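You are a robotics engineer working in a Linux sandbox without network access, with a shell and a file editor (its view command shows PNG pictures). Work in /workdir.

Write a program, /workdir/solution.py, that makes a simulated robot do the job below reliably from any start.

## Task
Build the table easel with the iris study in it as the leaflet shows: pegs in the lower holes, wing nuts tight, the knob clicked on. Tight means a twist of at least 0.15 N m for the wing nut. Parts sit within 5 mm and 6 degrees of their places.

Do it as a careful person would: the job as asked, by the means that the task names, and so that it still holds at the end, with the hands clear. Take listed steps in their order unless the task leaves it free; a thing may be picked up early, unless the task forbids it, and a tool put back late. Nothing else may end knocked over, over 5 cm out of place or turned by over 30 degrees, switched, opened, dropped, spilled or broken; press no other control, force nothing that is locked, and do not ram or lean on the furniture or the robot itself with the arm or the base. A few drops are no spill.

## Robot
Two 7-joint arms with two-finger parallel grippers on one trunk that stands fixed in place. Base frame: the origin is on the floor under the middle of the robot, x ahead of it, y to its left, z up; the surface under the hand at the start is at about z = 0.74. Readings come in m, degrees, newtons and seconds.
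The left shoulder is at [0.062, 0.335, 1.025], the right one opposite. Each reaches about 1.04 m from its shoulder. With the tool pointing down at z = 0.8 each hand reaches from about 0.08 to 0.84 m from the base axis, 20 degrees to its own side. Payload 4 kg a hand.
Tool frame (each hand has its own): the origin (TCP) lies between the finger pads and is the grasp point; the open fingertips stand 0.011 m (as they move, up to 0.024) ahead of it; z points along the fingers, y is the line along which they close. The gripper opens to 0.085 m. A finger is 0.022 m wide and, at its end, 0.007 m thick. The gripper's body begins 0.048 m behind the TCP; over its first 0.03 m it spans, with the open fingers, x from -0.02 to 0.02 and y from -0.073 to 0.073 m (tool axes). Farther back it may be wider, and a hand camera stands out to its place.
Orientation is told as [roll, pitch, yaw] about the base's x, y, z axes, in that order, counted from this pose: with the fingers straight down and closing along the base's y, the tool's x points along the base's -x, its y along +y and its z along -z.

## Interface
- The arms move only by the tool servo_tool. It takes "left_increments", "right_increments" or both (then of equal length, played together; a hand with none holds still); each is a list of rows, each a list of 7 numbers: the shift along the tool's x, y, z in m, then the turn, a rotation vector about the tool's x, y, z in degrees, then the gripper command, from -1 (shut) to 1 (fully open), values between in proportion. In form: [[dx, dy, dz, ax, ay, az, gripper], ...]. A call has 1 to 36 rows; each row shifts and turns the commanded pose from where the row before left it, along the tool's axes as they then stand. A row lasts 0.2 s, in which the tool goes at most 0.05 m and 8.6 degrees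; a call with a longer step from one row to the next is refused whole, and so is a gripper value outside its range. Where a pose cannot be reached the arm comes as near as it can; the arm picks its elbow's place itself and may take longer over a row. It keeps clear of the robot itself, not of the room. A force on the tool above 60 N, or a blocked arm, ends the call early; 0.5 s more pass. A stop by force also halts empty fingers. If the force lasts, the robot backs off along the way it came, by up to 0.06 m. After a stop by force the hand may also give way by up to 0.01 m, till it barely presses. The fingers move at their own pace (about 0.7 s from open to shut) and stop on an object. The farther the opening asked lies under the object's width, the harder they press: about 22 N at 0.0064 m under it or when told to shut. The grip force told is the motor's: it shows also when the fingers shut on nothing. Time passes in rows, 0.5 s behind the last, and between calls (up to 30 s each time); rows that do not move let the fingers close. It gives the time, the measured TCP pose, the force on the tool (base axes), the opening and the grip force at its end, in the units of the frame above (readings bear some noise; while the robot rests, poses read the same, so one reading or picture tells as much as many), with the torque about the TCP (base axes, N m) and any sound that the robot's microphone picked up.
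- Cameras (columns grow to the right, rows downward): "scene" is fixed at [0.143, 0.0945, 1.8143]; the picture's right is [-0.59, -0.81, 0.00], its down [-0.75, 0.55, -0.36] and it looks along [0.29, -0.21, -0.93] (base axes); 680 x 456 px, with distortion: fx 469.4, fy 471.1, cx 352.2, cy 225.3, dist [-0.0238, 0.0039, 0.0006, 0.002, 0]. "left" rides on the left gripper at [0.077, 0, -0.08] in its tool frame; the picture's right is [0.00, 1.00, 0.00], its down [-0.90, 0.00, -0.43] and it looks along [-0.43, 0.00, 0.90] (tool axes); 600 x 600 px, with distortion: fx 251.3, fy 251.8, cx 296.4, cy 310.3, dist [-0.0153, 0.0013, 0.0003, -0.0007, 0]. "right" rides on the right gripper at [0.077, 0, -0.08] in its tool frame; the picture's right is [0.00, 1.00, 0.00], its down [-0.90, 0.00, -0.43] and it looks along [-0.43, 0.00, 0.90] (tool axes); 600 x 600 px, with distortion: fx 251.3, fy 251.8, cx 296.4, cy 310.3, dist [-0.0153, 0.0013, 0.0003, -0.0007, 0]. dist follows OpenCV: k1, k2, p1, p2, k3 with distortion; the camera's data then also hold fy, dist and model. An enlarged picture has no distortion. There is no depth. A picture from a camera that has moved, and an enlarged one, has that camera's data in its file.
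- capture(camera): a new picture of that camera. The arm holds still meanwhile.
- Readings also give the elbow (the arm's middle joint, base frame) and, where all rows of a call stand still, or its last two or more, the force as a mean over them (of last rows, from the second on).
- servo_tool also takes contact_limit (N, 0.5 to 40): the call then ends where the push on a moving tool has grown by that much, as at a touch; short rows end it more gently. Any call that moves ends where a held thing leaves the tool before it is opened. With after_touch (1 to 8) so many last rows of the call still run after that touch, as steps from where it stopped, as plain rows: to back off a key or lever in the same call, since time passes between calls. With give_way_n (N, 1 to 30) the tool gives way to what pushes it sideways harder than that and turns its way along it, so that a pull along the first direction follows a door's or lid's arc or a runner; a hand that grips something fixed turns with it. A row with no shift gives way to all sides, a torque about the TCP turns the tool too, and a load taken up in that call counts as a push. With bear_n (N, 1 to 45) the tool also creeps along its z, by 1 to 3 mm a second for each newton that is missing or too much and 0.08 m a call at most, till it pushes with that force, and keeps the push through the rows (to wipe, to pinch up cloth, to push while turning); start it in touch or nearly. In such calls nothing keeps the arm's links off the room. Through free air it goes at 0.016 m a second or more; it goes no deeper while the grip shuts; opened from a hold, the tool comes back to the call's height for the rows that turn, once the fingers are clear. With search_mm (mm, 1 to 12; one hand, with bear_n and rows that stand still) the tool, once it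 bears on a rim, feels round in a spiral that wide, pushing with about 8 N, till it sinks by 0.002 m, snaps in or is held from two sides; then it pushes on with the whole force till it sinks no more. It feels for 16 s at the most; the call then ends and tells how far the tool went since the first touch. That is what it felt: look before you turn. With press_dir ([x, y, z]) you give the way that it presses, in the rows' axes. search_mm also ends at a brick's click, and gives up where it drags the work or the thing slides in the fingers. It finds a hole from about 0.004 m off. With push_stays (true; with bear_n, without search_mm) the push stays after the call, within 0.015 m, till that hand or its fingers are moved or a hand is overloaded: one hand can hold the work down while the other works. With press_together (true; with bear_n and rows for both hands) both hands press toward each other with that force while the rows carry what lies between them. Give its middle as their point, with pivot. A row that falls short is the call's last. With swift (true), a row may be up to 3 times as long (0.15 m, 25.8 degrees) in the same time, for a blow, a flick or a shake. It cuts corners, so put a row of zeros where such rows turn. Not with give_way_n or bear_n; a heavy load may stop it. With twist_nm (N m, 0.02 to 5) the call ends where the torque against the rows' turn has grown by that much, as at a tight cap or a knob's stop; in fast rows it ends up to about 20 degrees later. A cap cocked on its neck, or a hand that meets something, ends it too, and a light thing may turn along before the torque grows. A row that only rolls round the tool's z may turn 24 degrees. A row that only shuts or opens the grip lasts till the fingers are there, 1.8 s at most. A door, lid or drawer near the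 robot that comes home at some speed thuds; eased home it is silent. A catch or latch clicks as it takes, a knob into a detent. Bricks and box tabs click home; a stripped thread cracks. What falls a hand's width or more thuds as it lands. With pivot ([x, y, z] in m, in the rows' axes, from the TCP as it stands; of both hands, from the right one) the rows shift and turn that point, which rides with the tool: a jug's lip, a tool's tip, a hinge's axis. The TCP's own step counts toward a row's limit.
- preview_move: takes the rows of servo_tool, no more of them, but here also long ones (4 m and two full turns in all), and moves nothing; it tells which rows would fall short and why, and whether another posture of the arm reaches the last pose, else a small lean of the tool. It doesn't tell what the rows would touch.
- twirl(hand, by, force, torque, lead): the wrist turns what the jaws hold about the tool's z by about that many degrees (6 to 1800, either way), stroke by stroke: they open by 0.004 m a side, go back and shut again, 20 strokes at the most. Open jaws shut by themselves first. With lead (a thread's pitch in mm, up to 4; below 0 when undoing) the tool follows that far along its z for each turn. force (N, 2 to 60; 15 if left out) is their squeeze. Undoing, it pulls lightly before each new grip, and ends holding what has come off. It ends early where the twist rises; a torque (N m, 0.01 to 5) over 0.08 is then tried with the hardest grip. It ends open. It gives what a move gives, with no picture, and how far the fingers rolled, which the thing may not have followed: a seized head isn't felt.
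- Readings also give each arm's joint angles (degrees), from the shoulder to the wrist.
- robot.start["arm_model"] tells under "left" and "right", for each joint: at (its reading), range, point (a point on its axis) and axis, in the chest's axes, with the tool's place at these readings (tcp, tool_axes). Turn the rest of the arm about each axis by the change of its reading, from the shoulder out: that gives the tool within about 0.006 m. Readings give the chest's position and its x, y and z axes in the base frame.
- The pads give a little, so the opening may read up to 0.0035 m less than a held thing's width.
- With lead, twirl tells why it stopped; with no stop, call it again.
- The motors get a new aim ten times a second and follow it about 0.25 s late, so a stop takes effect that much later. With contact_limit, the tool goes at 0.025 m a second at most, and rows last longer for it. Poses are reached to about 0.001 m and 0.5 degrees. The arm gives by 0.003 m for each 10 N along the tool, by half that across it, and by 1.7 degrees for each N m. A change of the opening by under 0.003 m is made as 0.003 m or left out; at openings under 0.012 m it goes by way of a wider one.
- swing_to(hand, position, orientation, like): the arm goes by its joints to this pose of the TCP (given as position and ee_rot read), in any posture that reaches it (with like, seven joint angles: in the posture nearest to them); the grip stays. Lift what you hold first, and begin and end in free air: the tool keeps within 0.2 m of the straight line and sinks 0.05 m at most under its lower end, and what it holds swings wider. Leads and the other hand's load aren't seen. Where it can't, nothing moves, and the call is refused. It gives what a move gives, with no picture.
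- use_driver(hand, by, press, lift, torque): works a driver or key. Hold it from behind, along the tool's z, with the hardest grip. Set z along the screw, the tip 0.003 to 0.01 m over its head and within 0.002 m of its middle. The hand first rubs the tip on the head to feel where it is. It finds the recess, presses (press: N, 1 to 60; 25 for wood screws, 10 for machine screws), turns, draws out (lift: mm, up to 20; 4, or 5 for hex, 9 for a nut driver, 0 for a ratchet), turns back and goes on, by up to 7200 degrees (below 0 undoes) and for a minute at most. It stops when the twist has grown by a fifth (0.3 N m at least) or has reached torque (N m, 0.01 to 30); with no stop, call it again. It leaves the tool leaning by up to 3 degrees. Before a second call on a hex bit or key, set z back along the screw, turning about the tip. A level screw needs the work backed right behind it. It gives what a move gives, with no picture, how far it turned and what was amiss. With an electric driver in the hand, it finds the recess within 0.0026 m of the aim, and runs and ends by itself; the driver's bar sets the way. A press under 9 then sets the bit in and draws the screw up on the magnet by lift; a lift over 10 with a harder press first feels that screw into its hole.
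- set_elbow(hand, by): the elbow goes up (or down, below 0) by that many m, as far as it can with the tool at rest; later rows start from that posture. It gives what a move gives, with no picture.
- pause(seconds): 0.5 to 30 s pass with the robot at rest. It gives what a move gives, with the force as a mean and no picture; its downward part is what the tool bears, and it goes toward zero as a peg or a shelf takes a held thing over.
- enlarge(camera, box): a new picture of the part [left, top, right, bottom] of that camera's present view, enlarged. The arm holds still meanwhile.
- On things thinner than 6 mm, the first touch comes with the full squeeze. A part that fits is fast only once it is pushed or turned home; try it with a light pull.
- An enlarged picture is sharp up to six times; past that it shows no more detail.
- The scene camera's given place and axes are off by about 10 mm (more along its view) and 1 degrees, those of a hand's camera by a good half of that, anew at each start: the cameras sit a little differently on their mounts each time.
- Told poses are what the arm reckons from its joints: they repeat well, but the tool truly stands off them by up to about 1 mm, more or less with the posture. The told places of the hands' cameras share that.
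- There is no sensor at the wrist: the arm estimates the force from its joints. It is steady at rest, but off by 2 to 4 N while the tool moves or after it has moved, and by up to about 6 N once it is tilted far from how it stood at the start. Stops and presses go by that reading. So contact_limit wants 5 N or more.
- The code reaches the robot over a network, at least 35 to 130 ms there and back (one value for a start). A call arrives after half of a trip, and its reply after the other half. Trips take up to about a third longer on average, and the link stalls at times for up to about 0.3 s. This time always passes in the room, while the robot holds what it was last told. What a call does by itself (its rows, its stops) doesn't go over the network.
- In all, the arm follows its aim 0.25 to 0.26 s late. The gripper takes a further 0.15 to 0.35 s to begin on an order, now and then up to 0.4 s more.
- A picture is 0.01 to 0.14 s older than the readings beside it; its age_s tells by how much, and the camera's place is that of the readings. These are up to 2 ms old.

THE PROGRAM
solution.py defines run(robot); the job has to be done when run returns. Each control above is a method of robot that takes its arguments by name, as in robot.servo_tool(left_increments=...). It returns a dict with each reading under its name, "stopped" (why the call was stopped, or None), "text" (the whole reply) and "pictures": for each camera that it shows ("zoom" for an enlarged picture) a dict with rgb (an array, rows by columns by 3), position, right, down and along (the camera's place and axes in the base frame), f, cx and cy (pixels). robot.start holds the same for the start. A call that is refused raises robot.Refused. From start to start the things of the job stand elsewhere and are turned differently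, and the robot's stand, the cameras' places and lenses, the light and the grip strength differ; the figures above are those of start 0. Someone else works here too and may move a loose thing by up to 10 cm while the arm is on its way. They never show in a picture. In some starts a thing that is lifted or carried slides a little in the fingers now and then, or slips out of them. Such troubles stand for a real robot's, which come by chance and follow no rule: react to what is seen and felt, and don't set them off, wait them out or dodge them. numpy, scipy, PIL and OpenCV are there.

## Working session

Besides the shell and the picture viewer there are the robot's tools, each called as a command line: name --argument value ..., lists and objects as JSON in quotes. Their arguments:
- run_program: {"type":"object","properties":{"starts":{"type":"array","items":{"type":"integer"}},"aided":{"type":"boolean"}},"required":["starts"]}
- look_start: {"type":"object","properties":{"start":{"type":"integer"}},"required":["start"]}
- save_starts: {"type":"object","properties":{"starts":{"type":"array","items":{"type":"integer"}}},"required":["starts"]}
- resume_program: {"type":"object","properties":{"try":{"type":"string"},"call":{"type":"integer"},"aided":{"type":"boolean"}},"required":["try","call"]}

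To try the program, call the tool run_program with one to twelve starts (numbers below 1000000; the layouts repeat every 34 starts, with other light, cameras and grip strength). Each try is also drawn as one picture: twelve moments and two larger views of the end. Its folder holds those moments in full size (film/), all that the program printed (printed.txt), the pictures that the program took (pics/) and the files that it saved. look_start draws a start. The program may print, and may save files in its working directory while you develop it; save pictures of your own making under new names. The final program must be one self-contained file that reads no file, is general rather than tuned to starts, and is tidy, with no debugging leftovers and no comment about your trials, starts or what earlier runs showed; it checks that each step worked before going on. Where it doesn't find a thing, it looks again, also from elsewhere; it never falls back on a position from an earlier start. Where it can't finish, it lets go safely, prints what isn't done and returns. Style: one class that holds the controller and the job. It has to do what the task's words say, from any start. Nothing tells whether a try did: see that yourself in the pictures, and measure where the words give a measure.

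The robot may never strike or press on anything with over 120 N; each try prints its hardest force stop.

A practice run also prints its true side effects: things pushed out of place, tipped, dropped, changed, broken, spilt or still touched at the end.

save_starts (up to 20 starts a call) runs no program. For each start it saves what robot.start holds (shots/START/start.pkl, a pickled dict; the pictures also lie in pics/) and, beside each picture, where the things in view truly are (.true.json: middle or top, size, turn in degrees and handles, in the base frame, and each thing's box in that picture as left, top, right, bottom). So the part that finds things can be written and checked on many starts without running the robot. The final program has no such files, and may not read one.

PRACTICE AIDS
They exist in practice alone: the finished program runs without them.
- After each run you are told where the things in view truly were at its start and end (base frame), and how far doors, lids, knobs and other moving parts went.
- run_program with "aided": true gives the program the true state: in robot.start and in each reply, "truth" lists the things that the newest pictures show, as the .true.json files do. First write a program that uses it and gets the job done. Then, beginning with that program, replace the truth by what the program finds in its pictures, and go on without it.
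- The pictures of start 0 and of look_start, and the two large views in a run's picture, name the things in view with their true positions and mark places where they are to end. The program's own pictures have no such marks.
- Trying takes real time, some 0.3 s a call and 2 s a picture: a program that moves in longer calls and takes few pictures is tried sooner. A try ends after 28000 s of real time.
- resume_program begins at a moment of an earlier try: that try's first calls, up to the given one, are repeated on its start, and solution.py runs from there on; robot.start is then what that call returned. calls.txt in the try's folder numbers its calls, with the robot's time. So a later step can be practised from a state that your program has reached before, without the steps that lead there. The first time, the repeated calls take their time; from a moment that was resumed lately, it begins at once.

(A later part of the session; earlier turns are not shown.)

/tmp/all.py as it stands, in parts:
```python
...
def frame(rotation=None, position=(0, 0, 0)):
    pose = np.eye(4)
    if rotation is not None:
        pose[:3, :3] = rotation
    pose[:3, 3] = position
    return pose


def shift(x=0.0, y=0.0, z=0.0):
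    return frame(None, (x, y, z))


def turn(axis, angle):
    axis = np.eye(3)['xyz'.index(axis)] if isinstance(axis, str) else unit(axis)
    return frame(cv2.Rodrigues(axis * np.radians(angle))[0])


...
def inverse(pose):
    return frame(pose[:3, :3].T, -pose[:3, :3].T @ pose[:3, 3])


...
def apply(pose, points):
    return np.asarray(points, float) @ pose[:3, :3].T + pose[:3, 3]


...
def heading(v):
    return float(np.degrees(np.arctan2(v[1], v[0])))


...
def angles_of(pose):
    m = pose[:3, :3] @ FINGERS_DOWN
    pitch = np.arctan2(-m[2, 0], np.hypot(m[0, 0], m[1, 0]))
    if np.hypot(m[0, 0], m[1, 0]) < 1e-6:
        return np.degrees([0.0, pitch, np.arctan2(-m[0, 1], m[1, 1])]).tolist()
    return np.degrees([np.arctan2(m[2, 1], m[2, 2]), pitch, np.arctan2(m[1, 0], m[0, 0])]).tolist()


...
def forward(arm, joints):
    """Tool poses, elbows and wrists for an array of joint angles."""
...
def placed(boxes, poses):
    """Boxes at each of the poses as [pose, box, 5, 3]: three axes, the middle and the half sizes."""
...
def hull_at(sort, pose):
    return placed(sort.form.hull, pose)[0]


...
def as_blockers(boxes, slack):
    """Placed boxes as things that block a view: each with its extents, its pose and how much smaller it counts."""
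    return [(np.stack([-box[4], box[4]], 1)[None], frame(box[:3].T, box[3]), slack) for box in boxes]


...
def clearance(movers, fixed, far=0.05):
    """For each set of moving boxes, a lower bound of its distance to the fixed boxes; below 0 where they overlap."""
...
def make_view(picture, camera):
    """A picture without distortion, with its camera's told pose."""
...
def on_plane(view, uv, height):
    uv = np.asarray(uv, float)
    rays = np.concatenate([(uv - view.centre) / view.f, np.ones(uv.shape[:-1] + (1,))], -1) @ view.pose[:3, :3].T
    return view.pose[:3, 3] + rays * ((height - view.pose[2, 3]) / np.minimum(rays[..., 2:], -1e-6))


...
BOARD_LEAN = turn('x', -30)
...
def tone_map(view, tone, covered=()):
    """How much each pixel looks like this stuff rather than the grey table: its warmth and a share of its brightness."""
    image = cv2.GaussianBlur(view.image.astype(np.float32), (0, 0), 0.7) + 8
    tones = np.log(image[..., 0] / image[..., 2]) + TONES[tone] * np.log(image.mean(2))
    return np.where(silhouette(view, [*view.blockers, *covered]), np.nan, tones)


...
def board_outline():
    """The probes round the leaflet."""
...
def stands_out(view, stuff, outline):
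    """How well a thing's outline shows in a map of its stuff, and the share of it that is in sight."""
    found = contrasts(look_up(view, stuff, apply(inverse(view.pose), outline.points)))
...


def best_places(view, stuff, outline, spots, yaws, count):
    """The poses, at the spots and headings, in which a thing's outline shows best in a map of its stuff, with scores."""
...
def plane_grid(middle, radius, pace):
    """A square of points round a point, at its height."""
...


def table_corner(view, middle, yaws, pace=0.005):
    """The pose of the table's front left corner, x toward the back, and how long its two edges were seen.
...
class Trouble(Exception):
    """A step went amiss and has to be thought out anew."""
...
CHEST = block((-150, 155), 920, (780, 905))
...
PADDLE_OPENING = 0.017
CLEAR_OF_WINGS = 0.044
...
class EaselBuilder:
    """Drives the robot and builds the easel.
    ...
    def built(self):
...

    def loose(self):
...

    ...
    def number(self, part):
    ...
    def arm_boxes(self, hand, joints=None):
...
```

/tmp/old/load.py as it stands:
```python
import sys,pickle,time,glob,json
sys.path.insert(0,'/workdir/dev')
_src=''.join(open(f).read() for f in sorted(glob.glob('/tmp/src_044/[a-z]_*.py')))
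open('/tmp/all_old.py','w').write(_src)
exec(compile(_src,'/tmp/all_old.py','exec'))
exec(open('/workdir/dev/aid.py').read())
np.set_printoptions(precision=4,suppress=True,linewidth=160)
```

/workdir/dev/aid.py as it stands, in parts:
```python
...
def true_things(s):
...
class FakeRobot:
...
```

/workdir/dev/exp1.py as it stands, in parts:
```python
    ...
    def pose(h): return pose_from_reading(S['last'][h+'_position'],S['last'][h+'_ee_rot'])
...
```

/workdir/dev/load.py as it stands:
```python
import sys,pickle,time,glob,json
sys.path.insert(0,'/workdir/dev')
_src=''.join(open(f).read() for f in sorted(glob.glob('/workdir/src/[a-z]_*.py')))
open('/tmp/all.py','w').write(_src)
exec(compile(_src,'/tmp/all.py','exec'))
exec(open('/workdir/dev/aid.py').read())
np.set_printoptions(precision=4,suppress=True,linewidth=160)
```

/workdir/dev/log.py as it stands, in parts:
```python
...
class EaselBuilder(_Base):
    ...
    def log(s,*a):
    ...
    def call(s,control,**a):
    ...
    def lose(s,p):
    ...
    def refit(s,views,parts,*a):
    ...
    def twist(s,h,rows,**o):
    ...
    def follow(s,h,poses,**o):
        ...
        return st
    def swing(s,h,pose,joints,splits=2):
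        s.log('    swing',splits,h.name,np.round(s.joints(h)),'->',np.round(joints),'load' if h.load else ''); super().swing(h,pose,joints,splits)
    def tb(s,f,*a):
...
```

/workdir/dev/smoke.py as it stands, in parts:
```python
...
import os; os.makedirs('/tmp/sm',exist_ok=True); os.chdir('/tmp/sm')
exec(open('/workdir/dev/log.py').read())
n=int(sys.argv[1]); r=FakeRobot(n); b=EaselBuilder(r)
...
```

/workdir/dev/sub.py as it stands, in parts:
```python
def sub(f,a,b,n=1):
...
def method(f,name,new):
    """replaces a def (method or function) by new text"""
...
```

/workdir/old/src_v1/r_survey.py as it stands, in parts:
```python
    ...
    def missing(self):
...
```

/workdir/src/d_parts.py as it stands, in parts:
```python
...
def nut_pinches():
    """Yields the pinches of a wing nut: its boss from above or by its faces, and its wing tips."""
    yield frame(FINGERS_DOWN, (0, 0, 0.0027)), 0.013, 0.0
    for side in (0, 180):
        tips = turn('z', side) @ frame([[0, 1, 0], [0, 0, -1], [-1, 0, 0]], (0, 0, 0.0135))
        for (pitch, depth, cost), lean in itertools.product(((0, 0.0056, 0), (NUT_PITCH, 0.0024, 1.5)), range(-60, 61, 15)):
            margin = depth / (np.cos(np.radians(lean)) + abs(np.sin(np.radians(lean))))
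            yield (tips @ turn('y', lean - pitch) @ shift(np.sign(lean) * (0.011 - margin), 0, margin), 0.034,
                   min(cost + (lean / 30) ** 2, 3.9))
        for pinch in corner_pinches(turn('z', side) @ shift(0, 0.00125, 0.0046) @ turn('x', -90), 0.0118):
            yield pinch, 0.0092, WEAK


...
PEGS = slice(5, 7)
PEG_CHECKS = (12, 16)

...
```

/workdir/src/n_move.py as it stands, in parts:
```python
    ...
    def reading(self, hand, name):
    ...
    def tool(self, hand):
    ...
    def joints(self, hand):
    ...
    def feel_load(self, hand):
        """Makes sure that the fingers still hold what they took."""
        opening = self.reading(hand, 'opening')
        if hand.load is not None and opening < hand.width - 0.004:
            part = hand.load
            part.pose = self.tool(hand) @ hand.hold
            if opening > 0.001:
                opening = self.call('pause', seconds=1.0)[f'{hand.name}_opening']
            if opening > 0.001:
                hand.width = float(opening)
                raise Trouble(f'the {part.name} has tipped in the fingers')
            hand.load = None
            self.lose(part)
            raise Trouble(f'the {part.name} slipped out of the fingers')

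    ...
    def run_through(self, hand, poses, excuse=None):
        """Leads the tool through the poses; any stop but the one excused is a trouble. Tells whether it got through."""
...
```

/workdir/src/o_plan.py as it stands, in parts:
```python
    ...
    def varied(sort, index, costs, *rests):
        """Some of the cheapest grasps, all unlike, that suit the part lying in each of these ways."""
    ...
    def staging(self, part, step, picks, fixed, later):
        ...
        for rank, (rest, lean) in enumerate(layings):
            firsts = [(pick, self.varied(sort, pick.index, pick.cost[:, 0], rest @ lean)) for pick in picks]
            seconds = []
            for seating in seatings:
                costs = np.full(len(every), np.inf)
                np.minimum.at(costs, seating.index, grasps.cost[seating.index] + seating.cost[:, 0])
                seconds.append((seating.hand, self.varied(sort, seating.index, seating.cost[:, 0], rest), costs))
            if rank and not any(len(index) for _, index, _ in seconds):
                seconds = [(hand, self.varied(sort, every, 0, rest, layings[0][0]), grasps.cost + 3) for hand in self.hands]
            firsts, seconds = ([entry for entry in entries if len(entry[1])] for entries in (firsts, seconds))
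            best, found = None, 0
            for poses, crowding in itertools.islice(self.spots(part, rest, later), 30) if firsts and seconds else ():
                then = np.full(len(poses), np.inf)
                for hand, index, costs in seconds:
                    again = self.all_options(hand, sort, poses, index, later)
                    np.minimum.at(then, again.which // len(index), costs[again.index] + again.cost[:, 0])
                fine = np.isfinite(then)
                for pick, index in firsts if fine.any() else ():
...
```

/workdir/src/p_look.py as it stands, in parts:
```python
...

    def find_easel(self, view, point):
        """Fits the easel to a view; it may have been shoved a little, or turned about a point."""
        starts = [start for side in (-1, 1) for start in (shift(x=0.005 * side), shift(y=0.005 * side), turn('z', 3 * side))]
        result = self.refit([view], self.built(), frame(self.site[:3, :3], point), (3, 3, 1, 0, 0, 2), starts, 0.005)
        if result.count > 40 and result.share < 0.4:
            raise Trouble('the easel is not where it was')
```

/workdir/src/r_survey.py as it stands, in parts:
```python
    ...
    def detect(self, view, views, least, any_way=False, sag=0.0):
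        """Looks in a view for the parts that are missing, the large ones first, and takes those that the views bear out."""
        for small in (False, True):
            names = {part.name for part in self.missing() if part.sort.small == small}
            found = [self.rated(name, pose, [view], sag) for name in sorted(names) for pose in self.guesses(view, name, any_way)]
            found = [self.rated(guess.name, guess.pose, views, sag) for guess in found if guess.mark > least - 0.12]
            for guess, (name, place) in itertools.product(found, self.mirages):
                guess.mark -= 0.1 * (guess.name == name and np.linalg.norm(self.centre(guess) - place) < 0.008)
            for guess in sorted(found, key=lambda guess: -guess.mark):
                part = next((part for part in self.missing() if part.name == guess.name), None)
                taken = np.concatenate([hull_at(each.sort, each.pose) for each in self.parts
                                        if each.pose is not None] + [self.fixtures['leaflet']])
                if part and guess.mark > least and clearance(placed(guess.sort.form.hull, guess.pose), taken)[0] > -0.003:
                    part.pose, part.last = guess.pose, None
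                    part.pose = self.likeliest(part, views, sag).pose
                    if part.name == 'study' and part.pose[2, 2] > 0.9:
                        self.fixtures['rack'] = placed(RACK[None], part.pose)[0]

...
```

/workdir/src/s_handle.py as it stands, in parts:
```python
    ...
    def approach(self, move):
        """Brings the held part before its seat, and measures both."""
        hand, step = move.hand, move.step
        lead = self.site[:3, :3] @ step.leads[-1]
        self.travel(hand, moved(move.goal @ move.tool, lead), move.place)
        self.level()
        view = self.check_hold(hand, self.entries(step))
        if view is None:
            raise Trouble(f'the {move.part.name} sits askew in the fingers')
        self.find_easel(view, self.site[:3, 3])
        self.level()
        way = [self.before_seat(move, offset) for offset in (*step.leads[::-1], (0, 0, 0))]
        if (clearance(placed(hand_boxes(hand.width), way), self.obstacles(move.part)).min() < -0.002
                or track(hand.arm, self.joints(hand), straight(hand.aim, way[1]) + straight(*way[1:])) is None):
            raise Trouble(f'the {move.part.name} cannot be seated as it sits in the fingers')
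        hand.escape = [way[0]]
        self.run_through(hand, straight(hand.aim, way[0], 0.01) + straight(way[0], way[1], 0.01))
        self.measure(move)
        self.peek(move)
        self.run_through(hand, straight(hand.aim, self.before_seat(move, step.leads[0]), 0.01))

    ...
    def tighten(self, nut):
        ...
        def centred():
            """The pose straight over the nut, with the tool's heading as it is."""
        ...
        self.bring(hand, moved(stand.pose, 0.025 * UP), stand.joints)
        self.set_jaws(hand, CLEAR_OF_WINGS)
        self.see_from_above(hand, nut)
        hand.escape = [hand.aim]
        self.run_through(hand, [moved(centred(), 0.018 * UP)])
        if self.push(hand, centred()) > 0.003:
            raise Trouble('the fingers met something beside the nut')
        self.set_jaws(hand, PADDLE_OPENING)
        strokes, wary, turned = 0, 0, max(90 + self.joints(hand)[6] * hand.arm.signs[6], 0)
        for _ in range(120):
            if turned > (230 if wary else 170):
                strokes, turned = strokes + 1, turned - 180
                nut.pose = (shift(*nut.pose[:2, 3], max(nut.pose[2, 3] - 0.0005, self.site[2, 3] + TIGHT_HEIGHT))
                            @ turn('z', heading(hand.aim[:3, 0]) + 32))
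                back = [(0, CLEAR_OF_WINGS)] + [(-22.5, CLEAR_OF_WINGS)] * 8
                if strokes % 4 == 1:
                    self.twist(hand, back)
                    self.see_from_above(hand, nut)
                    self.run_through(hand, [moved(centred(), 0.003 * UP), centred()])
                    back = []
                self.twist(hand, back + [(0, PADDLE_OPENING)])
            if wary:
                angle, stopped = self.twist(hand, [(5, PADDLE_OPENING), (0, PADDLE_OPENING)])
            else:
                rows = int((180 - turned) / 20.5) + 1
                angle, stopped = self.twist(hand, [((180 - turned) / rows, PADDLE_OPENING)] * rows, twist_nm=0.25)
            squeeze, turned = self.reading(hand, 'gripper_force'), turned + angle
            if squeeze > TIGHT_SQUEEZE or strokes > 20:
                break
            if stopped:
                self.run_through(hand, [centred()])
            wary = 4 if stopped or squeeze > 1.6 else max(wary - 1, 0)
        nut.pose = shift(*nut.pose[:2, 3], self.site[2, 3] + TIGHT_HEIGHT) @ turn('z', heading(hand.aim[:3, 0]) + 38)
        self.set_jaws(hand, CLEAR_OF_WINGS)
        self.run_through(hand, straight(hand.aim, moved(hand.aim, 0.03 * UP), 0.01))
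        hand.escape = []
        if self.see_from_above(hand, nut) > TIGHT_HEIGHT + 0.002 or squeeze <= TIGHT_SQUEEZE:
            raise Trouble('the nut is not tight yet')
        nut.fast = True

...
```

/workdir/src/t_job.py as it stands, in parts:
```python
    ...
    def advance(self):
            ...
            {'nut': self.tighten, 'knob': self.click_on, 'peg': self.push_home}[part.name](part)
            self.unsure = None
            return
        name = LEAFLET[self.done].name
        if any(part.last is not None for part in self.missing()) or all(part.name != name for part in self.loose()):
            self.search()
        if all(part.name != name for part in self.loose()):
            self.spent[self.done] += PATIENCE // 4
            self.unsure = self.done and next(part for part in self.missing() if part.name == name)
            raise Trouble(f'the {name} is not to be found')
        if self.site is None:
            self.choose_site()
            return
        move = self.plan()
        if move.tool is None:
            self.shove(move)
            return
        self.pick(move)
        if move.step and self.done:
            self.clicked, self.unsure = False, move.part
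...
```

```bash
cd /workdir && for s in 9 10 12 14 15; do echo == $s; grep -E "TRUE ledge peg|PLAN 1[0-2] .*seat|PUSHER|pushed;" runs/045_start$s/printed.txt | awk '/PLAN/{print $1,$3,$4,$5; next} /PUSHER/{next} /pushed/{print "   pushed"; next} {gsub(/[][]/," "); printf "      x%s y%s z%s\n",$6,$7,$8}' | tr '\n' ' ' | sed 's/  */ /g' | cut -c1-900; echo; done
```

```text
== 9
 x-71.2 y-10.3 z68.7 x68.1 y-22.9 z68.9 x68.8 y-11.8 z68.7 x-68.9 y-10.9 z69.8 x-68.8 y-10.9 z68.8 [656 PLAN 10 nut [899 PLAN 11 nut [999 PLAN 11 nut x-71. y-14. z70.8 x69.8 y-15.2 z70.8 x-71. y-14.3 z69. x69.9 y-15.6 z69. x68.9 y-17.2 z67.8 x69. y-18.6 z67.8 x-71.6 y-17. z67.6 x68.6 y-20.7 z66.5 x-71.4 y-18.1 z66.4 x67.9 y-22.1 z65.3 x-71.9 y-19.5 z68.2 x68.9 y-21. z67.2 x-71.6 y-19.9 z69.3 x69.2 y-22.3 z68.3 x69.2 y-22.3 z67.3 x-71.6 y-20. z68.5 x68.5 y-22. z66.5 x-68.5 y-18.6 z68.1 x70.6 y-10.5 z68.1 x-68.5 y-18.6 z67.1 x70.6 y-10.5 z67.1 pushed x-71.7 y-23.2 z69.4 x67.7 y-23.7 z69.4 x-70.7 y-19.4 z67.6 x68.6 y-20.9 z67.6 x-71.8 y-23.5 z69.5 x67.6 y-23.8 z69.5 x-70.3 y-20.8 z70.5 x67.2 y-11.8 z73.5 x-70.3 y-22.2 z69.5 x67.2 y-13.2 z70.5 pushed x-71.1 y-22.6 z66.8 x66.6 y-20.8 z67.8 x-71.1 y-20.3 z67.4 x66.6 y-19.8 z68.4 x65.1 y-20.7 z69.7 x65. y-22.2 z65.7 pushed x-71.4 y-22.7 z66.8 x

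== 10
 x-71. y-10.6 z69.3 x70.7 y-23.3 z69.9 x70.6 y-10.5 z70. x69.9 y-10.5 z69.1 x-69.6 y-11.6 z68.2 x-70.7 y-10.4 z69.1 [595 PLAN 10 nut [954 PLAN 11 nut x-69.4 y-13. z68.2 x69.2 y-14.3 z68.4 x-70.4 y-17.2 z68.3 x-70.2 y-15. z68.5 x69.8 y-14.1 z68.6 x-70.5 y-15.7 z70.7 x69.5 y-15.3 z70.8 x68.7 y-10.3 z70.8 pushed x-70.4 y-15.5 z70.2 x68.8 y-10.4 z70.3 x-70.4 y-15.5 z70.2 x68.8 y-10.4 z70.3 x-71.4 y-9.8 z71.8 x-70.5 y-10.2 z70.8 pushed x-70.5 y-10.4 z70.1 x68.1 y-10. z70.2 [1149 PLAN 12 mast x-70.5 y-10.3 z69. x68.2 y-9.9 z69. x-69.6 y-13.5 z69. x68.9 y-7. z69. x-69.5 y-13.4 z69. x68.8 y-8.2 z70.2 x68.5 y-8.7 z69.2 x68.5 y-8.7 z70.2 x68.5 y-8.7 z69.2 x68.5 y-8.7 z70.2 x69.5 y-13.2 z69.3 x-70.1 y-14.7 z68.8 x69.9 y-14. z68.9 x-70.8 y-13.7 z70.3 x69.2 y-13.6 z70.4 x69.3 y-9.1 z70.4 pushed x-70.7 y-15.5 z70.6 x69.4 y-10.6 z70.7 x-70.7 y-15.5 z70.6 x69.4 y-10.6 z70.7 x-71.2 y-11. z71.2 x68.8 y-10

== 12
 x-69.7 y-10.9 z69.3 x70.4 y-24.9 z69.2 x69. y-10.9 z68.4 x67.5 y-11.2 z69.8 x67.5 y-11.2 z68.8 [586 PLAN 10 nut x-71. y-10.9 z68.7 x69. y-12.6 z68.1 [846 PLAN 11 nut x-71.3 y-17.6 z70. x-71.5 y-16.6 z69. x-71.3 y-13.5 z70. x-71.3 y-13.5 z69. x68.2 y-16.1 z69. x-71.2 y-17.3 z68.8 x68.3 y-15.9 z68.8 x-72.7 y-19.5 z70.2 x66.8 y-19.1 z70.2 x67.2 y-12.8 z71.2 x67.4 y-13.8 z70.2 pushed x-72. y-17.9 z69.4 x68.2 y-12.8 z69.4 x-72. y-17.9 z69.4 x68.2 y-12.8 z69.4 x-71.7 y-11.1 z70.3 x-71.5 y-12.1 z69.3 pushed x-71. y-13.2 z68.9 x68.5 y-11.8 z68.8 [1055 PLAN 12 mast x68.3 y-9.8 z68.8 [1172 PLAN 12 mast x-69.7 y-12.1 z69.8 x69.1 y-11.9 z69.9 x-70.1 y-11.3 z68.4 x68.6 y-11.6 z68.5 x-70.8 y-12.4 z68.8 x68. y-12.6 z68.7 x69. y-10.8 z69.2 x69. y-10.8 z68.2 pushed x-70. y-12.5 z68.2 x69.2 y-10.5 z68.1 x-70. y-12.5 z68.2 x69.2 y-10.5 z68.1 x-71.3 y-12. z70.1 x68.4 y-11.7 z70. x-71.3 y-12. z69.1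 x68.4 y-

== 14
 x-71.6 y-12.4 z69.5 x70.5 y-21.9 z70.3 x69.8 y-10.4 z69.6 x-70.4 y-10.9 z70.6 x-70.8 y-11.8 z69.6 [727 PLAN 10 nut x-71.4 y-11.7 z70.5 x68.9 y-12.2 z70.6 x-72.1 y-11.6 z70.7 x69.4 y-11.4 z69.4 x-72. y-12.6 z69.5 [978 PLAN 11 nut x70. y-12.1 z70.5 x-71.4 y-13.4 z70.4 x69.8 y-12.1 z69.2 x-71.6 y-13.8 z69.1 x69.9 y-11.9 z67.6 x-69.7 y-14.5 z67.5 x69.1 y-12.4 z69.1 x-71.3 y-16.7 z69. x69.7 y-12.4 z70.1 x-70.7 y-16.4 z70. x69.2 y-11.1 z71.1 pushed x69.4 y-11.4 z71.1 x-70.5 y-16.4 z70. x69.4 y-11.4 z71.1 x-70.5 y-16.4 z70. x68.7 y-9.7 z69.7 x-71.2 y-15.7 z68.6 x68.7 y-9.7 z68.7 x-71. y-10.3 z69.6 x-71. y-10.3 z68.6 pushed x69.4 y-9.7 z69.3 x-70.3 y-10.6 z69.2 [1223 PLAN 12 mast x-68.2 y-10.7 z69.2 [1341 PLAN 12 mast [1462 PLAN 12 mast x68.4 y-12.3 z69.5 x-71.7 y-13.7 z69.6 pushed x68.8 y-10.7 z69.5 x-71.7 y-13.1 z69.6 x68.8 y-10.7 z69.5 x-71.7 y-13.1 z69.6 x-71.7 y-10.9 z71. x-70.8 y-11.3 z70

== 15
 x-69.3 y-9.5 z69.1 x-157.2 y3.1 z77.5 x-69.3 y-9.5 z69.4 x70.5 y-21.5 z69.1 x69.7 y-17.2 z70.4 x70.4 y-10.5 z69.2 x-69. y-9.7 z68.5 x-69.5 y-9.6 z69.7 [588 PLAN 10 nut x-69.8 y-9.9 z68.8 x70.3 y-25.7 z68.4 x-68.4 y-11.3 z68.7 x-67.7 y-9.2 z69.7 x-67.7 y-9.2 z68.7 x73.2 y-16.2 z68.2 x-66.5 y-9.8 z68.6 x69.7 y-10. z70. x-70.2 y-11.1 z70. x69.6 y-8.8 z68.6 x-70.2 y-11.3 z68.6 x70.6 y-21.6 z68.6 x-69.4 y-11.9 z68.6 x69.5 y-8.3 z68.4 x-70.3 y-11.2 z68.4 [1033 PLAN 11 nut x70.2 y-11.1 z69.6 x-69.6 y-12.2 z69.5 x70.1 y-10.4 z68.6 x-69.7 y-11.8 z68.5 x69. y-11.2 z70. x-70.5 y-17.4 z69.8 pushed x69.3 y-10. z70. x-69.9 y-15.5 z69.8 x69.3 y-10. z70. x-69.9 y-15.5 z69.8 pushed x69.5 y-8.2 z69.8 x-69.4 y-10.1 z69.6 [1260 PLAN 12 mast x69.8 y-9. z68.8 x-69.3 y-10.4 z68.5 x69. y-8.8 z68.7 x-70.4 y-11.2 z68.4 x69.6 y-9. z69.7 x-69.8 y-10.6 z69.5 pushed x69.6 y-9.3 z69.8 x-69.9 y-11.1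 z69.6 x69.6 y-9.3 
```

```bash
cd /workdir && cat > /tmp/e.py <<'EOF'
exec(open('/workdir/dev/sub.py').read())
method('src/n_move.py','swing','''
    def swing(self, hand, pose, joints, splits=3):
        """Goes by the joints; a way that bows far from the straight line, or is refused, is split in halves."""
        start = self.joints(hand)
        way = forward(hand.arm, np.linspace(start, joints, 13))[0][:, :3, 3]
        line = np.linspace(way[0], way[-1], 40)
        bow = np.linalg.norm(way[:, None] - line, axis=2).min(1).max()
        reply = None
        if not splits or bow < 0.1 and way[:, 2].min() > line[:, 2].min() - 0.03:
            try:
                reply = self.call('swing_to', hand=hand.name, position=pose[:3, 3].tolist(), orientation=angles_of(pose),
                                  like=joints.tolist())
            except Trouble:
                if splits < 2:
                    raise
        if reply is None:
            middle = (start + joints) / 2
            self.swing(hand, forward(hand.arm, middle)[0], middle, splits - 1)
            self.swing(hand, pose, joints, splits - 1)
            return
        hand.aim, hand.doubt = self.tool(hand), 3.0
        self.feel_load(hand)
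        if reply['stopped']:
            raise Trouble(f"the {hand.name} arm was stopped: {reply['stopped']}")
''')
sub('src/n_move.py','''        opening = self.reading(hand, 'opening')
        if hand.load is not None and opening < hand.width - 0.004:
            part = hand.load
            part.pose = self.tool(hand) @ hand.hold
''','''        part, opening = hand.load, self.reading(hand, 'opening')
        if part is None:
            return
        part.pose = self.tool(hand) @ hand.hold
        if opening < hand.width - 0.004:
''')
sub('dev/log.py','''    def swing(s,h,pose,joints,splits=2):
        s.log('    swing',splits,h.name,np.round(s.joints(h)),'->',np.round(joints),'load' if h.load else ''); super().swing(h,pose,joints,splits)''','''    def swing(s,h,pose,joints,splits=3):
        a=s.joints(h); n=s.calls
        try: super().swing(h,pose,joints,splits)
        finally:
            if s.calls==n+1: s.log('    swing',splits,h.name,np.round(a),'->',np.round(joints),'off',np.round(s.joints(h)-joints),'load' if h.load else '')''')
sub('src/s_handle.py','''                self.twist(hand, back + [(0, PADDLE_OPENING)])
            if wary:''','''                self.twist(hand, back + [(0, PADDLE_OPENING)])
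            if self.reading(hand, 'opening') > 0.028:
                turned += self.twist(hand, [(0, CLEAR_OF_WINGS)] + [(23, CLEAR_OF_WINGS)] * 3 + [(0, PADDLE_OPENING)])[0]
                continue
            if wary:''')
sub('src/s_handle.py','''            if stopped:
                self.run_through(hand, [centred()])
''','''            if stopped:
                self.follow(hand, [centred()])
''')
sub('src/s_handle.py','''        strokes, wary, turned = 0, 0, max(''','''        strokes, wary, squeeze, turned = 0, 0, 0.0, max(''')
sub('src/d_parts.py','PEG_CHECKS = (12, 16)','PEG_CHECKS = (11, 12, 16)')
sub('src/d_parts.py','range(-60, 61, 15)):','range(-45, 46, 15)):')
sub('src/d_parts.py','min(cost + (lean / 30) ** 2, 3.9))','cost + (lean / 30) ** 2)')
sub('src/o_plan.py','''                seconds = [(hand, self.varied(sort, every, 0, rest, layings[0][0]), grasps.cost + 3) for hand in self.hands]
''','''                index = np.unique(np.concatenate([self.varied(sort, every, 0, rest, goal @ tilt)
                                                  for goal, tilt in layings if goal is layings[0][0]]))
                seconds = [(hand, index, grasps.cost + 3) for hand in self.hands]
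''')
method('src/p_look.py','find_easel','''
    def find_easel(self, view, point):
        """Fits the easel to a view; it may have been shoved a little, or turned about a point."""
        for far in (1, 2, 3):
            starts = [start for side in (-far, far)
                      for start in (shift(x=0.005 * side), shift(y=0.005 * side), turn('z', 3.3 * side))]
            result = self.refit([view], self.built(), frame(self.site[:3, :3], point), (3, 3, 1, 0, 0, 2), starts, 0.005)
            if result.count <= 40 or result.share > 0.65:
                return
        if result.share < 0.4:
            raise Trouble('the easel is not where it was')
''')
sub('src/r_survey.py','''                taken = np.concatenate([hull_at(each.sort, each.pose) for each in self.parts
                                        if each.pose is not None] + [self.fixtures['leaflet']])
                if part and guess.mark > least and clearance(placed(guess.sort.form.hull, guess.pose), taken)[0] > -0.003:
                    part.pose, part.last = guess.pose, None
''','''                hull = placed(guess.sort.form.hull, guess.pose)
                met = [each for each in self.parts
                       if each.pose is not None and clearance(hull, hull_at(each.sort, each.pose))[0] < -0.003]
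                if (part and guess.mark > least and clearance(hull, self.fixtures['leaflet'])[0] > -0.003
                        and all(any_way and each.sort.small > small and self.number(each) >= self.done for each in met)):
                    for each in met:
                        self.lose(each)
                    part.pose, part.last = guess.pose, None
''')
sub('src/t_job.py','''            self.unsure = self.done and next(part for part in self.missing() if part.name == name)
''','''            self.unsure = self.done and next(part for part in self.missing() if part.name == name)
            for part in self.loose():
                self.lose(part)
''')
EOF
python3 /tmp/e.py && grep -h "  easel " runs/045_start*/printed.txt | awk '$4>40{print $5}' | sort -n | awk '{a[NR]=$1} END{for(i=0;i<=10;i++) printf "%s ", a[int(1+(NR-1)*i/10)]; print NR}'
cat > /tmp/t.py <<'EOF'
exec(open('/workdir/dev/load.py').read())
import json
from PIL import Image
def pic(f):
    j=json.load(open(f[:-4]+'.json')); return j
print(pic('/workdir/runs/045_start9/pics/004_scene.png'))
EOF
python3 /tmp/t.py; grep -n "def " dev/aid.py; grep -n "def table_corner" -A32 src/e_find.py
```

```text
0.03 0.63 0.68 0.72 0.76 0.78 0.81 0.85 0.88 0.92 0.98 362
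{'position': [0.5401, -0.0388, 1.8048], 'right': [0.3498, -0.9368, 0.0], 'down': [-0.9292, -0.347, -0.1275], 'along': [0.1195, 0.0446, -0.9918], 'f': 414.5, 'cx': 352.2, 'cy': 225.3, 'fy': 416.0, 'dist': [-0.0238, 0.0039, 0.0006, 0.002, 0], 'model': 'radial', 'age_s': 0.025}
5:def true_things(s):
11:def true_pose(k):
17:def true_parts(s):
21:    def __init__(s,n): s.start=pickle.load(open(f'/workdir/shots/{n}/start.pkl','rb'))
22:def tdesc(T):
24:def draw_fit(view,items,result=None,label=''):
34:    def persistent_id(s,o):
43:    def persistent_load(s,p): return {'kind':lambda k:KINDS[k],'form':lambda k:KINDS[k].form,'step':lambda i:LEAFLET[i],'self':lambda _:s.owner}[p[0]](p[1])
44:def dump_state(owner,f,extra=None):
49:def load_state(owner,f):
177:def table_corner(view, middle, yaws, pace=0.005):
178-    """The pose of the table's front left corner, x toward the back, and how long its two edges were seen.
179-
180-    They are the lines, at one of the headings, along which the grey top meets the warm floor.
181-    """
182-    points = plane_grid(middle, 0.9, pace)
183-    warmth = look_up(view, tone_map(view, 'brass'), apply(inverse(view.pose), points))
184-    grey = np.nanpercentile(warmth[np.linalg.norm(points - middle, axis=2) < 0.3], 30)
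185-    bare = np.where(np.isnan(warmth), np.nan, ndimage.grey_opening(np.nan_to_num(warmth - grey, nan=-9), 9))
186-    half, best = len(points) // 2, (0.0, np.eye(4), (0.0, 0.0))
187-
188-    def votes(inside, outside):
189-        return np.nan_to_num(np.clip((outside - inside) / 0.4 - 0.5, 0, 1) * (np.abs(inside) < 0.4))
190-
191-    for yaw in yaws:
192-        turned = cv2.warpAffine(bare, cv2.getRotationMatrix2D((half, half), -yaw, 1), bare.shape,
193-                                flags=cv2.INTER_NEAREST, borderValue=np.nan)
194-        fronts = ndimage.uniform_filter1d(votes(turned[4:half], turned[:half - 4]).sum(1), 3)
195-        front = fronts.argmax() + 2
196-        lefts = ndimage.uniform_filter1d(votes(turned[front:, half:-4], turned[front:, half + 4:]).sum(0), 3)
197-        corner = shift(*middle) @ turn('z', yaw) @ shift((front - half) * pace, (lefts.argmax() + 2) * pace)
198-        best = max(best, (fronts.max() + lefts.max(), corner, (fronts.max() * pace, lefts.max() * pace)),
199-                   key=lambda entry: entry[0])
200-    return best[1:]
```

```bash
cd /workdir && cat > /tmp/t.py <<'EOF'
exec(open('/workdir/dev/load.py').read())
from PIL import Image
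def pic(f):
    j=json.load(open(f[:-4]+'.json')); j['rgb']=np.array(Image.open(f).convert('RGB')); return j
import re
for d in sorted(glob.glob('/workdir/runs/04[345]_start*')):
    n=int(d.split('start')[1])%34
    b=EaselBuilder(FakeRobot(n))
    fs=sorted(glob.glob(d+'/pics/*_scene.png'))
    for f in fs[1:2]+(fs[2:5] if n==9 else []):
        v=make_view(pic(f),'scene'); b.middle=on_plane(v,v.centre,.74); v.blockers=[(CHEST[None],np.eye(4),0.)]
        corner,lengths=table_corner(v,b.middle,np.arange(-60,91))
        spots = plane_grid(b.middle, 0.7, 0.01).reshape(-1, 3)
        local = apply(inverse(corner), spots)
        yaws = heading(corner[:3, 0]) - 90 + np.arange(-36, 37, 2.0)
        board, score = best_places(v, tone_map(v, 'paper') / 0.25, board_outline(), spots[(local[:, 0] > 0.25) & (local[:, 1] < -0.1)], yaws, 1)[0]
        print(f[14:],np.round(lengths,2),round(score,2),corner[:2,3].round(2),round(heading(corner[:3,0])),board[:2,3].round(2))
EOF
OMP_NUM_THREADS=1 python3 /tmp/t.py
```

```text
043_start37/pics/004_scene.png [0.92 0.53] 0.43 [0.22 0.11] 44 [ 0.73 -0.05]
043_start38/pics/004_scene.png [0.42 0.59] 0.98 [0.18 0.09] 45 [0.89 0.05]
043_start42/pics/004_scene.png [0.44 0.39] 0.84 [0.29 0.14] 45 [0.97 0.1 ]
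043_start45/pics/004_scene.png [0.6  0.56] 0.69 [0.27 0.1 ] 44 [ 1.01 -0.01]
044_start11/pics/004_scene.png [0.62 0.59] 0.99 [0.24 0.09] 46 [1. 0.]
044_start3/pics/004_scene.png [1.07 0.62] 0.9 [0.18 0.1 ] 45 [0.89 0.01]
044_start4/pics/004_scene.png [0.32 0.46] 0.83 [0.17 0.09] 44 [0.88 0.04]
044_start8/pics/004_scene.png [0.75 0.51] 0.74 [0.29 0.12] 45 [0.96 0.07]
045_start10/pics/004_scene.png [0.94 0.41] 0.94 [0.19 0.1 ] 45 [0.86 0.1 ]
045_start12/pics/004_scene.png [0.57 0.49] 1.0 [0.23 0.04] 46 [0.9  0.03]
045_start14/pics/004_scene.png [0.99 0.47] 0.98 [0.26 0.01] 44 [ 0.99 -0.1 ]
045_start15/pics/004_scene.png [0.43 0.42] 0.99 [0.18 0.15] 46 [0.81 0.17]
045_start19/pics/003_scene.png [0.87 0.57] 0.47 [ 0.28 -0.05] 45 [ 0.95 -0.14]
045_start5/pics/004_scene.png [1.19 0.46] 0.93 [0.21 0.04] 45 [ 0.9 -0. ]
045_start7/pics/004_scene.png [0.27 0.54] 0.94 [0.19 0.04] 44 [ 0.9  -0.03]
045_start9/pics/004_scene.png [1.01 0.57] 0.44 [0.3  0.11] 45 [1. 0.]
045_start9/pics/005_scene.png [1.01 0.57] 0.44 [0.3  0.12] 45 [1. 0.]
045_start9/pics/014_scene.png [1.01 0.58] 0.44 [0.3  0.11] 45 [1. 0.]
045_start9/pics/015_scene.png [1.01 0.57] 0.45 [0.3  0.11] 45 [1. 0.]
```

```bash
cd /workdir && sed -n 1,176p src/e_find.py | grep -v '^$' | sed -n 1,150p; python3 dev/mont.py /tmp/m.png 3 520 runs/043_start37/pics/004_scene.png runs/045_start9/pics/004_scene.png runs/045_start19/pics/003_scene.png
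```

```text
# ---------------------------------------------------------------- finding things in a picture
TONES = {'light': 0.15, 'dark': -0.3, 'brass': 0.0, 'paper': 0.8}
BOARD = shape([block(420, (0, 3), (0, 297))])
BOARD_LEAN = turn('x', -30)
def silhouette(view, things):
    """The pixels that the things, each (boxes, pose, slack), cover."""
    mask = np.zeros(view.size[::-1], np.uint8)
    for boxes, pose, slack in things:
        for box in boxes:
            seen = apply(inverse(view.pose) @ pose, corners(np.linspace(box[:, 0] + slack, box[:, 1] - slack, 4, axis=1)))
            uv = np.clip(pixels(view, seen[seen[:, 2] > 0.01]), -1e4, 1e4)
            if len(uv) > 2:
                cv2.fillConvexPoly(mask, cv2.convexHull(uv.round().astype(np.int32)), 1)
    return mask > 0
def tone_map(view, tone, covered=()):
    """How much each pixel looks like this stuff rather than the grey table: its warmth and a share of its brightness."""
    image = cv2.GaussianBlur(view.image.astype(np.float32), (0, 0), 0.7) + 8
    tones = np.log(image[..., 0] / image[..., 2]) + TONES[tone] * np.log(image.mean(2))
    return np.where(silhouette(view, [*view.blockers, *covered]), np.nan, tones)
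def foreground(view, tone, covered, height):
    """From 0 where a pixel shows the bare table to 1 where it shows such stuff; NaN where it is covered."""
    tones = tone_map(view, tone, covered)
    width = int(0.1 * view.f / np.linalg.norm(on_plane(view, view.centre, height) - view.pose[:3, 3])) + 9
    smooth = cv2.medianBlur(np.nan_to_num(tones, nan=9), 5)
    bare = np.minimum(ndimage.grey_opening(smooth, width), np.percentile(smooth, 15) + 0.3)
    return np.clip((tones - bare - 0.12) / 0.28, 0, 1)
def look_up(view, image, seen):
    """The image's values at points that are given in the camera's frame; NaN outside of it."""
    uv = pixels(view, seen).astype(np.float32).reshape(-1, 2)
    rows = np.resize(uv, (len(uv) // 1000 + 1, 1000, 2))
    values = cv2.remap(np.asarray(image, np.float32), rows, None, cv2.INTER_NEAREST, borderValue=np.nan)
    return values.ravel()[:len(uv)].reshape(seen.shape[:-1])
def probes(points, sides):
    """Sets of two points on a thing and two beside it, in an order that goes round its sides; each side weighs alike."""
    sides = np.array(sides)
    counts = np.bincount(sides)[sides]
    rank = np.array([(sides[:i] == side).sum() for i, side in enumerate(sides)])
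    order = np.argsort(rank, kind='stable')
    return Record(points=np.array(points)[order], weights=1 / counts[order] / len(set(sides)))
def outline_of(sort, pose):
    """The probes round a part that lies in this pose."""
    upward = np.abs(pose[2, :3]).argmax()
    across = np.delete(np.arange(3), upward)
    boxes = sort.form.hull[:, [*across, upward]]
    boxes = boxes[np.ptp(boxes[:, :2], axis=2).min(1) > 0.0061]
    points, sides = [], []
    for (side, (axis, end)), box in itertools.product(enumerate(itertools.product((0, 1), (0, 1))), boxes):
        count = int(np.ptp(box[1 - axis]) / 0.022) + 2
        for share in 0.5 + ((0.25 + 0.618 * np.arange(count)) % 1 - 0.5) * (1 - 1 / count):
            rim, out = np.zeros(2), np.eye(2)[axis] * (2 * end - 1)
            rim[axis], rim[1 - axis] = box[axis, end], box[1 - axis, 0] + share * np.ptp(box[1 - axis])
            inner, outer = rim - (0.002 if sort.small else 0.003) * out, rim + 0.0035 * out
            under, beside = (boxes[((p > boxes[:, :2, 0] - 0.001) & (p < boxes[:, :2, 1] + 0.001)).all(1)]
                             for p in (inner, outer))
            if not len(beside):
                low, top = under[:, 2, 0].min(), under[:, 2, 1].max()
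                points.append([(*inner, top - 0.003), (*inner, low + 0.003), (*outer, top), (*outer, low)])
                sides.append(side)
    return probes(apply(pose, np.array(points)[..., np.argsort([*across, upward])]), sides)
def flipped(sort, pose):
    """The pose of a lying part, turned end for end within its outline."""
    points = apply(inverse(pose), outline_of(sort, pose).points).reshape(-1, 3)
    return about(apply(pose, (points.min(0) + points.max(0)) / 2), turn('z', 180)) @ pose
def lookalikes(sort, pose):
    """The pose of a lying part, and the others with much the same outline: rolled, turned over or end for end."""
    rests, poses = sorted(sort.rests, key=lambda rest: -rest[2, :3] @ pose[2, :3]), []
    for rest in rests:
        facing, other = rest[2, :3] @ rests[0][2, :3], pose @ inverse(rests[0]) @ rest
        for each in [other] * bool(facing > 0.75) if sort.small else [other, flipped(sort, other)] * bool(abs(facing) > 0.75):
            if all(apart(each @ alike, known)[1] > 10 for known in poses for alike in sort.alike):
                poses.append(each)
    angles = [90] if sort is KINDS['upright'] else range(30, 180, 30) if sort is KINDS['nut'] and pose[2, 2] > 0.9 else []
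    return poses + [each @ turn('z', angle) for each in poses for angle in angles]
def bored(view, pose):
    """Counts the holes that a view shows on an upright where this pose has them, less the places that belie it."""
    verdict, light = 0.0, np.where(silhouette(view, view.blockers), np.nan, cv2.blur(view.image[..., 0], (3, 3)))
    for angle in range(0, 360, 90):
        face = inverse(view.pose) @ pose @ turn('z', angle) @ shift(0, 0.009)
        line = look_up(view, light, apply(face, np.outer(np.arange(178) * MM, UP)))
        for middle in (58, 86) if -unit(face[:3, 3] + 0.07 * face[:3, 2]) @ face[:3, 1] > 0.45 else ():
            around = line[middle - 13:middle + 14]
            if np.isfinite(around).all():
                dark = around[8:-8].min() < 0.6 * min(np.median(around[:5]), np.median(around[-5:]))
                verdict += (1 if dark else -0.5) * (-1 if angle % 180 else 1)
    return verdict
def painted(view, pose):
    """Above 0 if the view shows the irises on the front of the study or none on its back; below 0 the other way round."""
    verdict, image = 0.0, view.image.astype(np.float32) + 8
    violet = np.where(silhouette(view, view.blockers), np.nan, np.log(image[..., 2] / image[..., 1]))
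    x, z = np.meshgrid(np.linspace(-0.04, 0.04, 30), np.linspace(0.03, 0.135, 40))
    for side in (-1, 1):
        face = apply(inverse(view.pose) @ pose, np.stack([x, np.full(x.shape, side * 0.006), z], -1))
        facing = -side * unit(face.mean((0, 1))) @ (inverse(view.pose) @ pose)[:3, 1]
        values = look_up(view, violet, face)
        if facing > 0.15 and np.isfinite(values).mean() > 0.7:
            verdict -= side * facing * np.clip((values > np.nanmedian(values) + 0.3).mean() / 0.04 - 1, -0.5, 1)
    return verdict
def board_outline():
    """The probes round the leaflet."""
    points, sides = [], []
    for side, out in enumerate(np.array([(0, 0, -1), (-1, 0, 0), (1, 0, 0), (0, 0, 1)])):
        for share in (np.arange(9) * 0.618 + 0.5) % 1 * 1.8 - 0.9:
            rim = BOARD.middle + (out + share * out[::-1]) * np.ptp(BOARD.bounds, axis=1) / 2
            points.append(apply(BOARD_LEAN, rim + np.array([[-0.012], [-0.012], [0.014], [0.014]]) * out))
            sides.append(side)
    return probes(points, sides)
def contrasts(values):
    """How well each probe stands out, up to 1; NaN where it is out of sight."""
    inner = np.fmin(values[..., 0], values[..., 1])
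    return np.clip(inner - np.fmin(values[..., 2], values[..., 3]), -0.5, 1)
def stands_out(view, stuff, outline):
    """How well a thing's outline shows in a map of its stuff, and the share of it that is in sight."""
    found = contrasts(look_up(view, stuff, apply(inverse(view.pose), outline.points)))
    sight = outline.weights @ np.isfinite(found)
    return float(outline.weights @ np.nan_to_num(found) / max(sight, 1e-6)), float(sight)
def best_places(view, stuff, outline, spots, yaws, count):
    """The poses, at the spots and headings, in which a thing's outline shows best in a map of its stuff, with scores."""
    to_camera = inverse(view.pose)
    turns = np.array([turn('z', yaw) for yaw in yaws])
    offsets = np.einsum('ij,njk,pqk->pnqi', to_camera[:3, :3], turns[:, :3, :3], outline.points).astype(np.float32)
    origins = apply(to_camera, spots).astype(np.float32)
    filled = sum(np.nan_to_num(look_up(view, stuff, origins[:, None] + offset[:, 0]), nan=0.6) for offset in offsets[:6])
    spot, yaw = np.divmod(np.argsort(-filled, None)[:max(filled.size // 6, 5000)], len(yaws))
    scores = np.zeros(len(spot))
    for k, (offset, weight) in enumerate(zip(offsets, outline.weights)):
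        scores += weight * np.nan_to_num(contrasts(look_up(view, stuff, origins[spot, None] + offset[yaw])))
        if k % 4 == 3 or k == len(offsets) - 1:
            best = np.argsort(-scores)[:max(len(scores) // 5, 3000)]
            spot, yaw, scores = spot[best], yaw[best], scores[best]
    places = []
    while len(scores) and len(places) < count:
        turned = (yaws[yaw] - yaws[yaw[0]] + 180) % 360 - 180
        near = (np.linalg.norm(spots[spot] - spots[spot[0]], axis=1) < 0.015) & (np.abs(turned) < 40)
        good = near & (scores > scores[0] - 0.03)
        places.append((shift(*spots[spot[good]].mean(0)) @ turn('z', yaws[yaw[0]] + turned[good].mean()), float(scores[0])))
        spot, yaw, scores = spot[~near], yaw[~near], scores[~near]
    return places
def plane_grid(middle, radius, pace):
    """A square of points round a point, at its height."""
    steps = np.arange(-int(radius / pace), int(radius / pace) + 1) * pace
    return middle + np.stack([*np.meshgrid(steps, steps, indexing='ij'), np.zeros((len(steps),) * 2)], -1)
```

View /tmp/m.png

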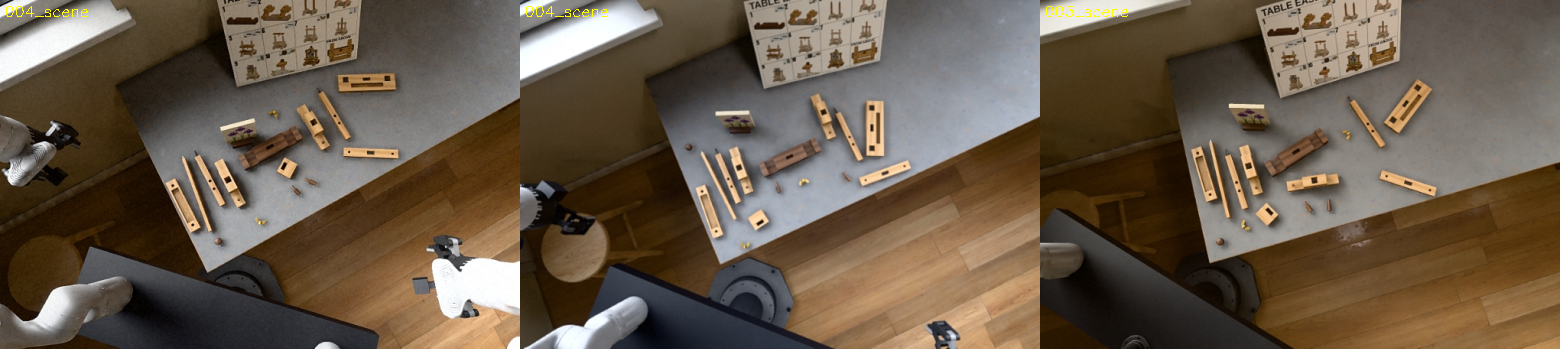

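```bash
cd /workdir && cat > /tmp/t.py <<'EOF'
exec(open('/workdir/dev/load.py').read())
from PIL import Image
def pic(f):
    j=json.load(open(f[:-4]+'.json')); j['rgb']=np.array(Image.open(f).convert('RGB')); return j
def test(b,v,n,tag):
    corner,lengths=table_corner(v,b.middle,np.arange(-60,91))
    spots = plane_grid(b.middle, 0.7, 0.01).reshape(-1, 3)
    local = apply(inverse(corner), spots)
    yaws = heading(corner[:3, 0]) - 90 + np.arange(-36, 37, 2.0)
    stuff=tone_map(v, 'paper') / 0.25
    board, score = best_places(v, stuff, board_outline(), spots[(local[:, 0] > 0.25) & (local[:, 1] < -0.1)], yaws, 1)[0]
    o=board_outline(); o.points=apply(board,o.points)
    L=[k for k in true_things(n) if 'leaf' in k['name'] or 'sheet' in k['name']]
    c=apply(board@BOARD_LEAN,(0,0,.148))
    print(tag,np.round(lengths,2),round(score,2),np.round(stands_out(v,stuff,o),2),c.round(2),round(heading(board[:3,0])),[(np.round(k['centre'],2),k['yaw']) for k in L][:1])
for d in ['043_start37','045_start9','045_start19','043_start45']:
    n=int(d.split('start')[1])%34
    b=EaselBuilder(FakeRobot(n))
    f=sorted(glob.glob('/workdir/runs/'+d+'/pics/*_scene.png'))[1]
    v=make_view(pic(f),'scene'); b.middle=on_plane(v,v.centre,.74); v.blockers=[(CHEST[None],np.eye(4),0.)]
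    test(b,v,n,d)
for n in range(36):
    b=EaselBuilder(FakeRobot(n)); v=b.scene
    v.blockers=[(CHEST[None],np.eye(4),0.)]+[x for h in b.hands for x in as_blockers(b.arm_boxes(h),-.008)]
    test(b,v,n,n)
EOF
OMP_NUM_THREADS=1 python3 /tmp/t.py; head -5 runs/043_start37/printed.txt | cut -c1-200
```

```text
043_start37 [0.92 0.53] 0.43 [0.43 1.  ] [0.77 0.01 0.87] -34 []
045_start9 [1.01 0.57] 0.44 [0.55 0.81] [1.05 0.05 0.87] -53 []
045_start19 [0.87 0.57] 0.47 [0.51 0.83] [ 1.   -0.08  0.87] -43 []
043_start45 [0.6  0.56] 0.69 [1.   0.69] [1.06 0.05 0.87] -39 []
0 [0.75 0.17] 0.44 [0.66 0.67] [ 0.79 -0.23  0.87] -90 []
1 [0.08 0.29] 0.77 [0.99 0.78] [ 0.97 -0.03  0.87] -45 []
2 [0.21 0.3 ] 0.87 [0.98 0.89] [ 0.98 -0.    0.87] -49 []
3 [0.74 0.33] 0.87 [0.99 0.89] [0.95 0.05 0.87] -62 []
4 [0.18 0.33] 0.85 [0.99 0.86] [0.93 0.09 0.87] -50 []
5 [0.79 0.29] 0.93 [0.98 0.94] [0.95 0.05 0.87] -49 []
6 [0.26 0.19] 0.97 [1. 1.] [0.93 0.02 0.87] -45 []
7 [0.24 0.25] 0.94 [1.   0.94] [0.96 0.02 0.87] -44 []
8 [0.51 0.34] 0.74 [0.94 0.75] [1.   0.13 0.87] -42 []
9 [0.63 0.55] 0.44 [0.55 0.81] [1.05 0.05 0.87] -53 []
10 [0.24 0.28] 0.51 [0.53 0.83] [0.96 0.1  0.87] -44 []
11 [0.45 0.18] 1.0 [0.99 1.  ] [1.04 0.06 0.87] -37 []
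12 [0.48 0.02] 1.0 [0.96 1.  ] [0.96 0.08 0.87] -49 []
13 [0.46 0.3 ] 0.67 [0.93 0.69] [0.98 0.04 0.87] -55 []
14 [0.77 0.04] 0.95 [0.92 1.  ] [ 1.05 -0.04  0.87] -43 []
15 [0.26 0.08] 1.0 [0.95 1.  ] [0.87 0.22 0.87] -44 []
16 [0.59 0.28] 0.93 [0.96 0.94] [1.05 0.05 0.87] -56 []
17 [0.47 0.24] 0.97 [0.99 0.97] [ 0.74 -0.34  0.87] -79 []
18 [0.34 0.28] 0.83 [0.94 0.86] [0.91 0.18 0.87] -49 []
19 [0.62 0.28] 0.48 [0.56 0.86] [ 1.   -0.09  0.87] -43 []
20 [0.3 0.3] 0.74 [0.92 0.78] [0.99 0.15 0.87] -49 []
21 [0.42 0.27] 0.91 [0.96 0.97] [ 1.   -0.02  0.87] -51 []
22 [0.39 0.2 ] 0.92 [1.   0.92] [0.96 0.02 0.87] -50 []
23 [0.4  0.35] 0.57 [0.63 0.86] [0.91 0.03 0.87] -40 []
24 [0.42 0.49] 0.47 [0.52 0.89] [ 0.93 -0.01  0.87] -37 []
25 [0.18 0.21] 0.96 [0.98 1.  ] [0.94 0.08 0.87] -42 []
26 [0.25 0.3 ] 0.92 [0.89 0.94] [ 0.99 -0.01  0.87] -50 []
27 [0.37 0.16] 0.86 [0.99 0.89] [ 1.01 -0.04  0.87] -56 []
28 [0.3  0.41] 0.98 [0.97 1.  ] [0.93 0.1  0.87] -47 []
29 [0.57 0.33] 0.92 [0.93 0.97] [0.95 0.12 0.87] -49 []
30 [0.7  0.38] 0.69 [1.   0.67] [1.04 0.18 0.87] -51 []
31 [0.31 0.24] 0.79 [0.97 0.81] [0.98 0.09 0.87] -43 []
32 [0.68 0.18] 0.33 [0.58 0.53] [ 0.79 -0.2   0.87] -87 []
33 [0.86 0.19] 0.91 [0.86 1.  ] [0.98 0.03 0.87] -37 []
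34 [0.62 0.28] 0.38 [0.47 0.78] [ 0.79 -0.17  0.87] -94 []
35 [0.09 0.26] 0.81 [0.9  0.81] [ 0.99 -0.01  0.87] -42 []
[0 #0]     swing 2 left [-13.  29. -47.  81.  21.  79. 145.] -> [-80.  13. -80.  90.  13.  88. 115.] 
Traceback (most recent call last):
  File "solution.py", line 2841, in tb
    try: return f(*a)
                ~^^^^
```

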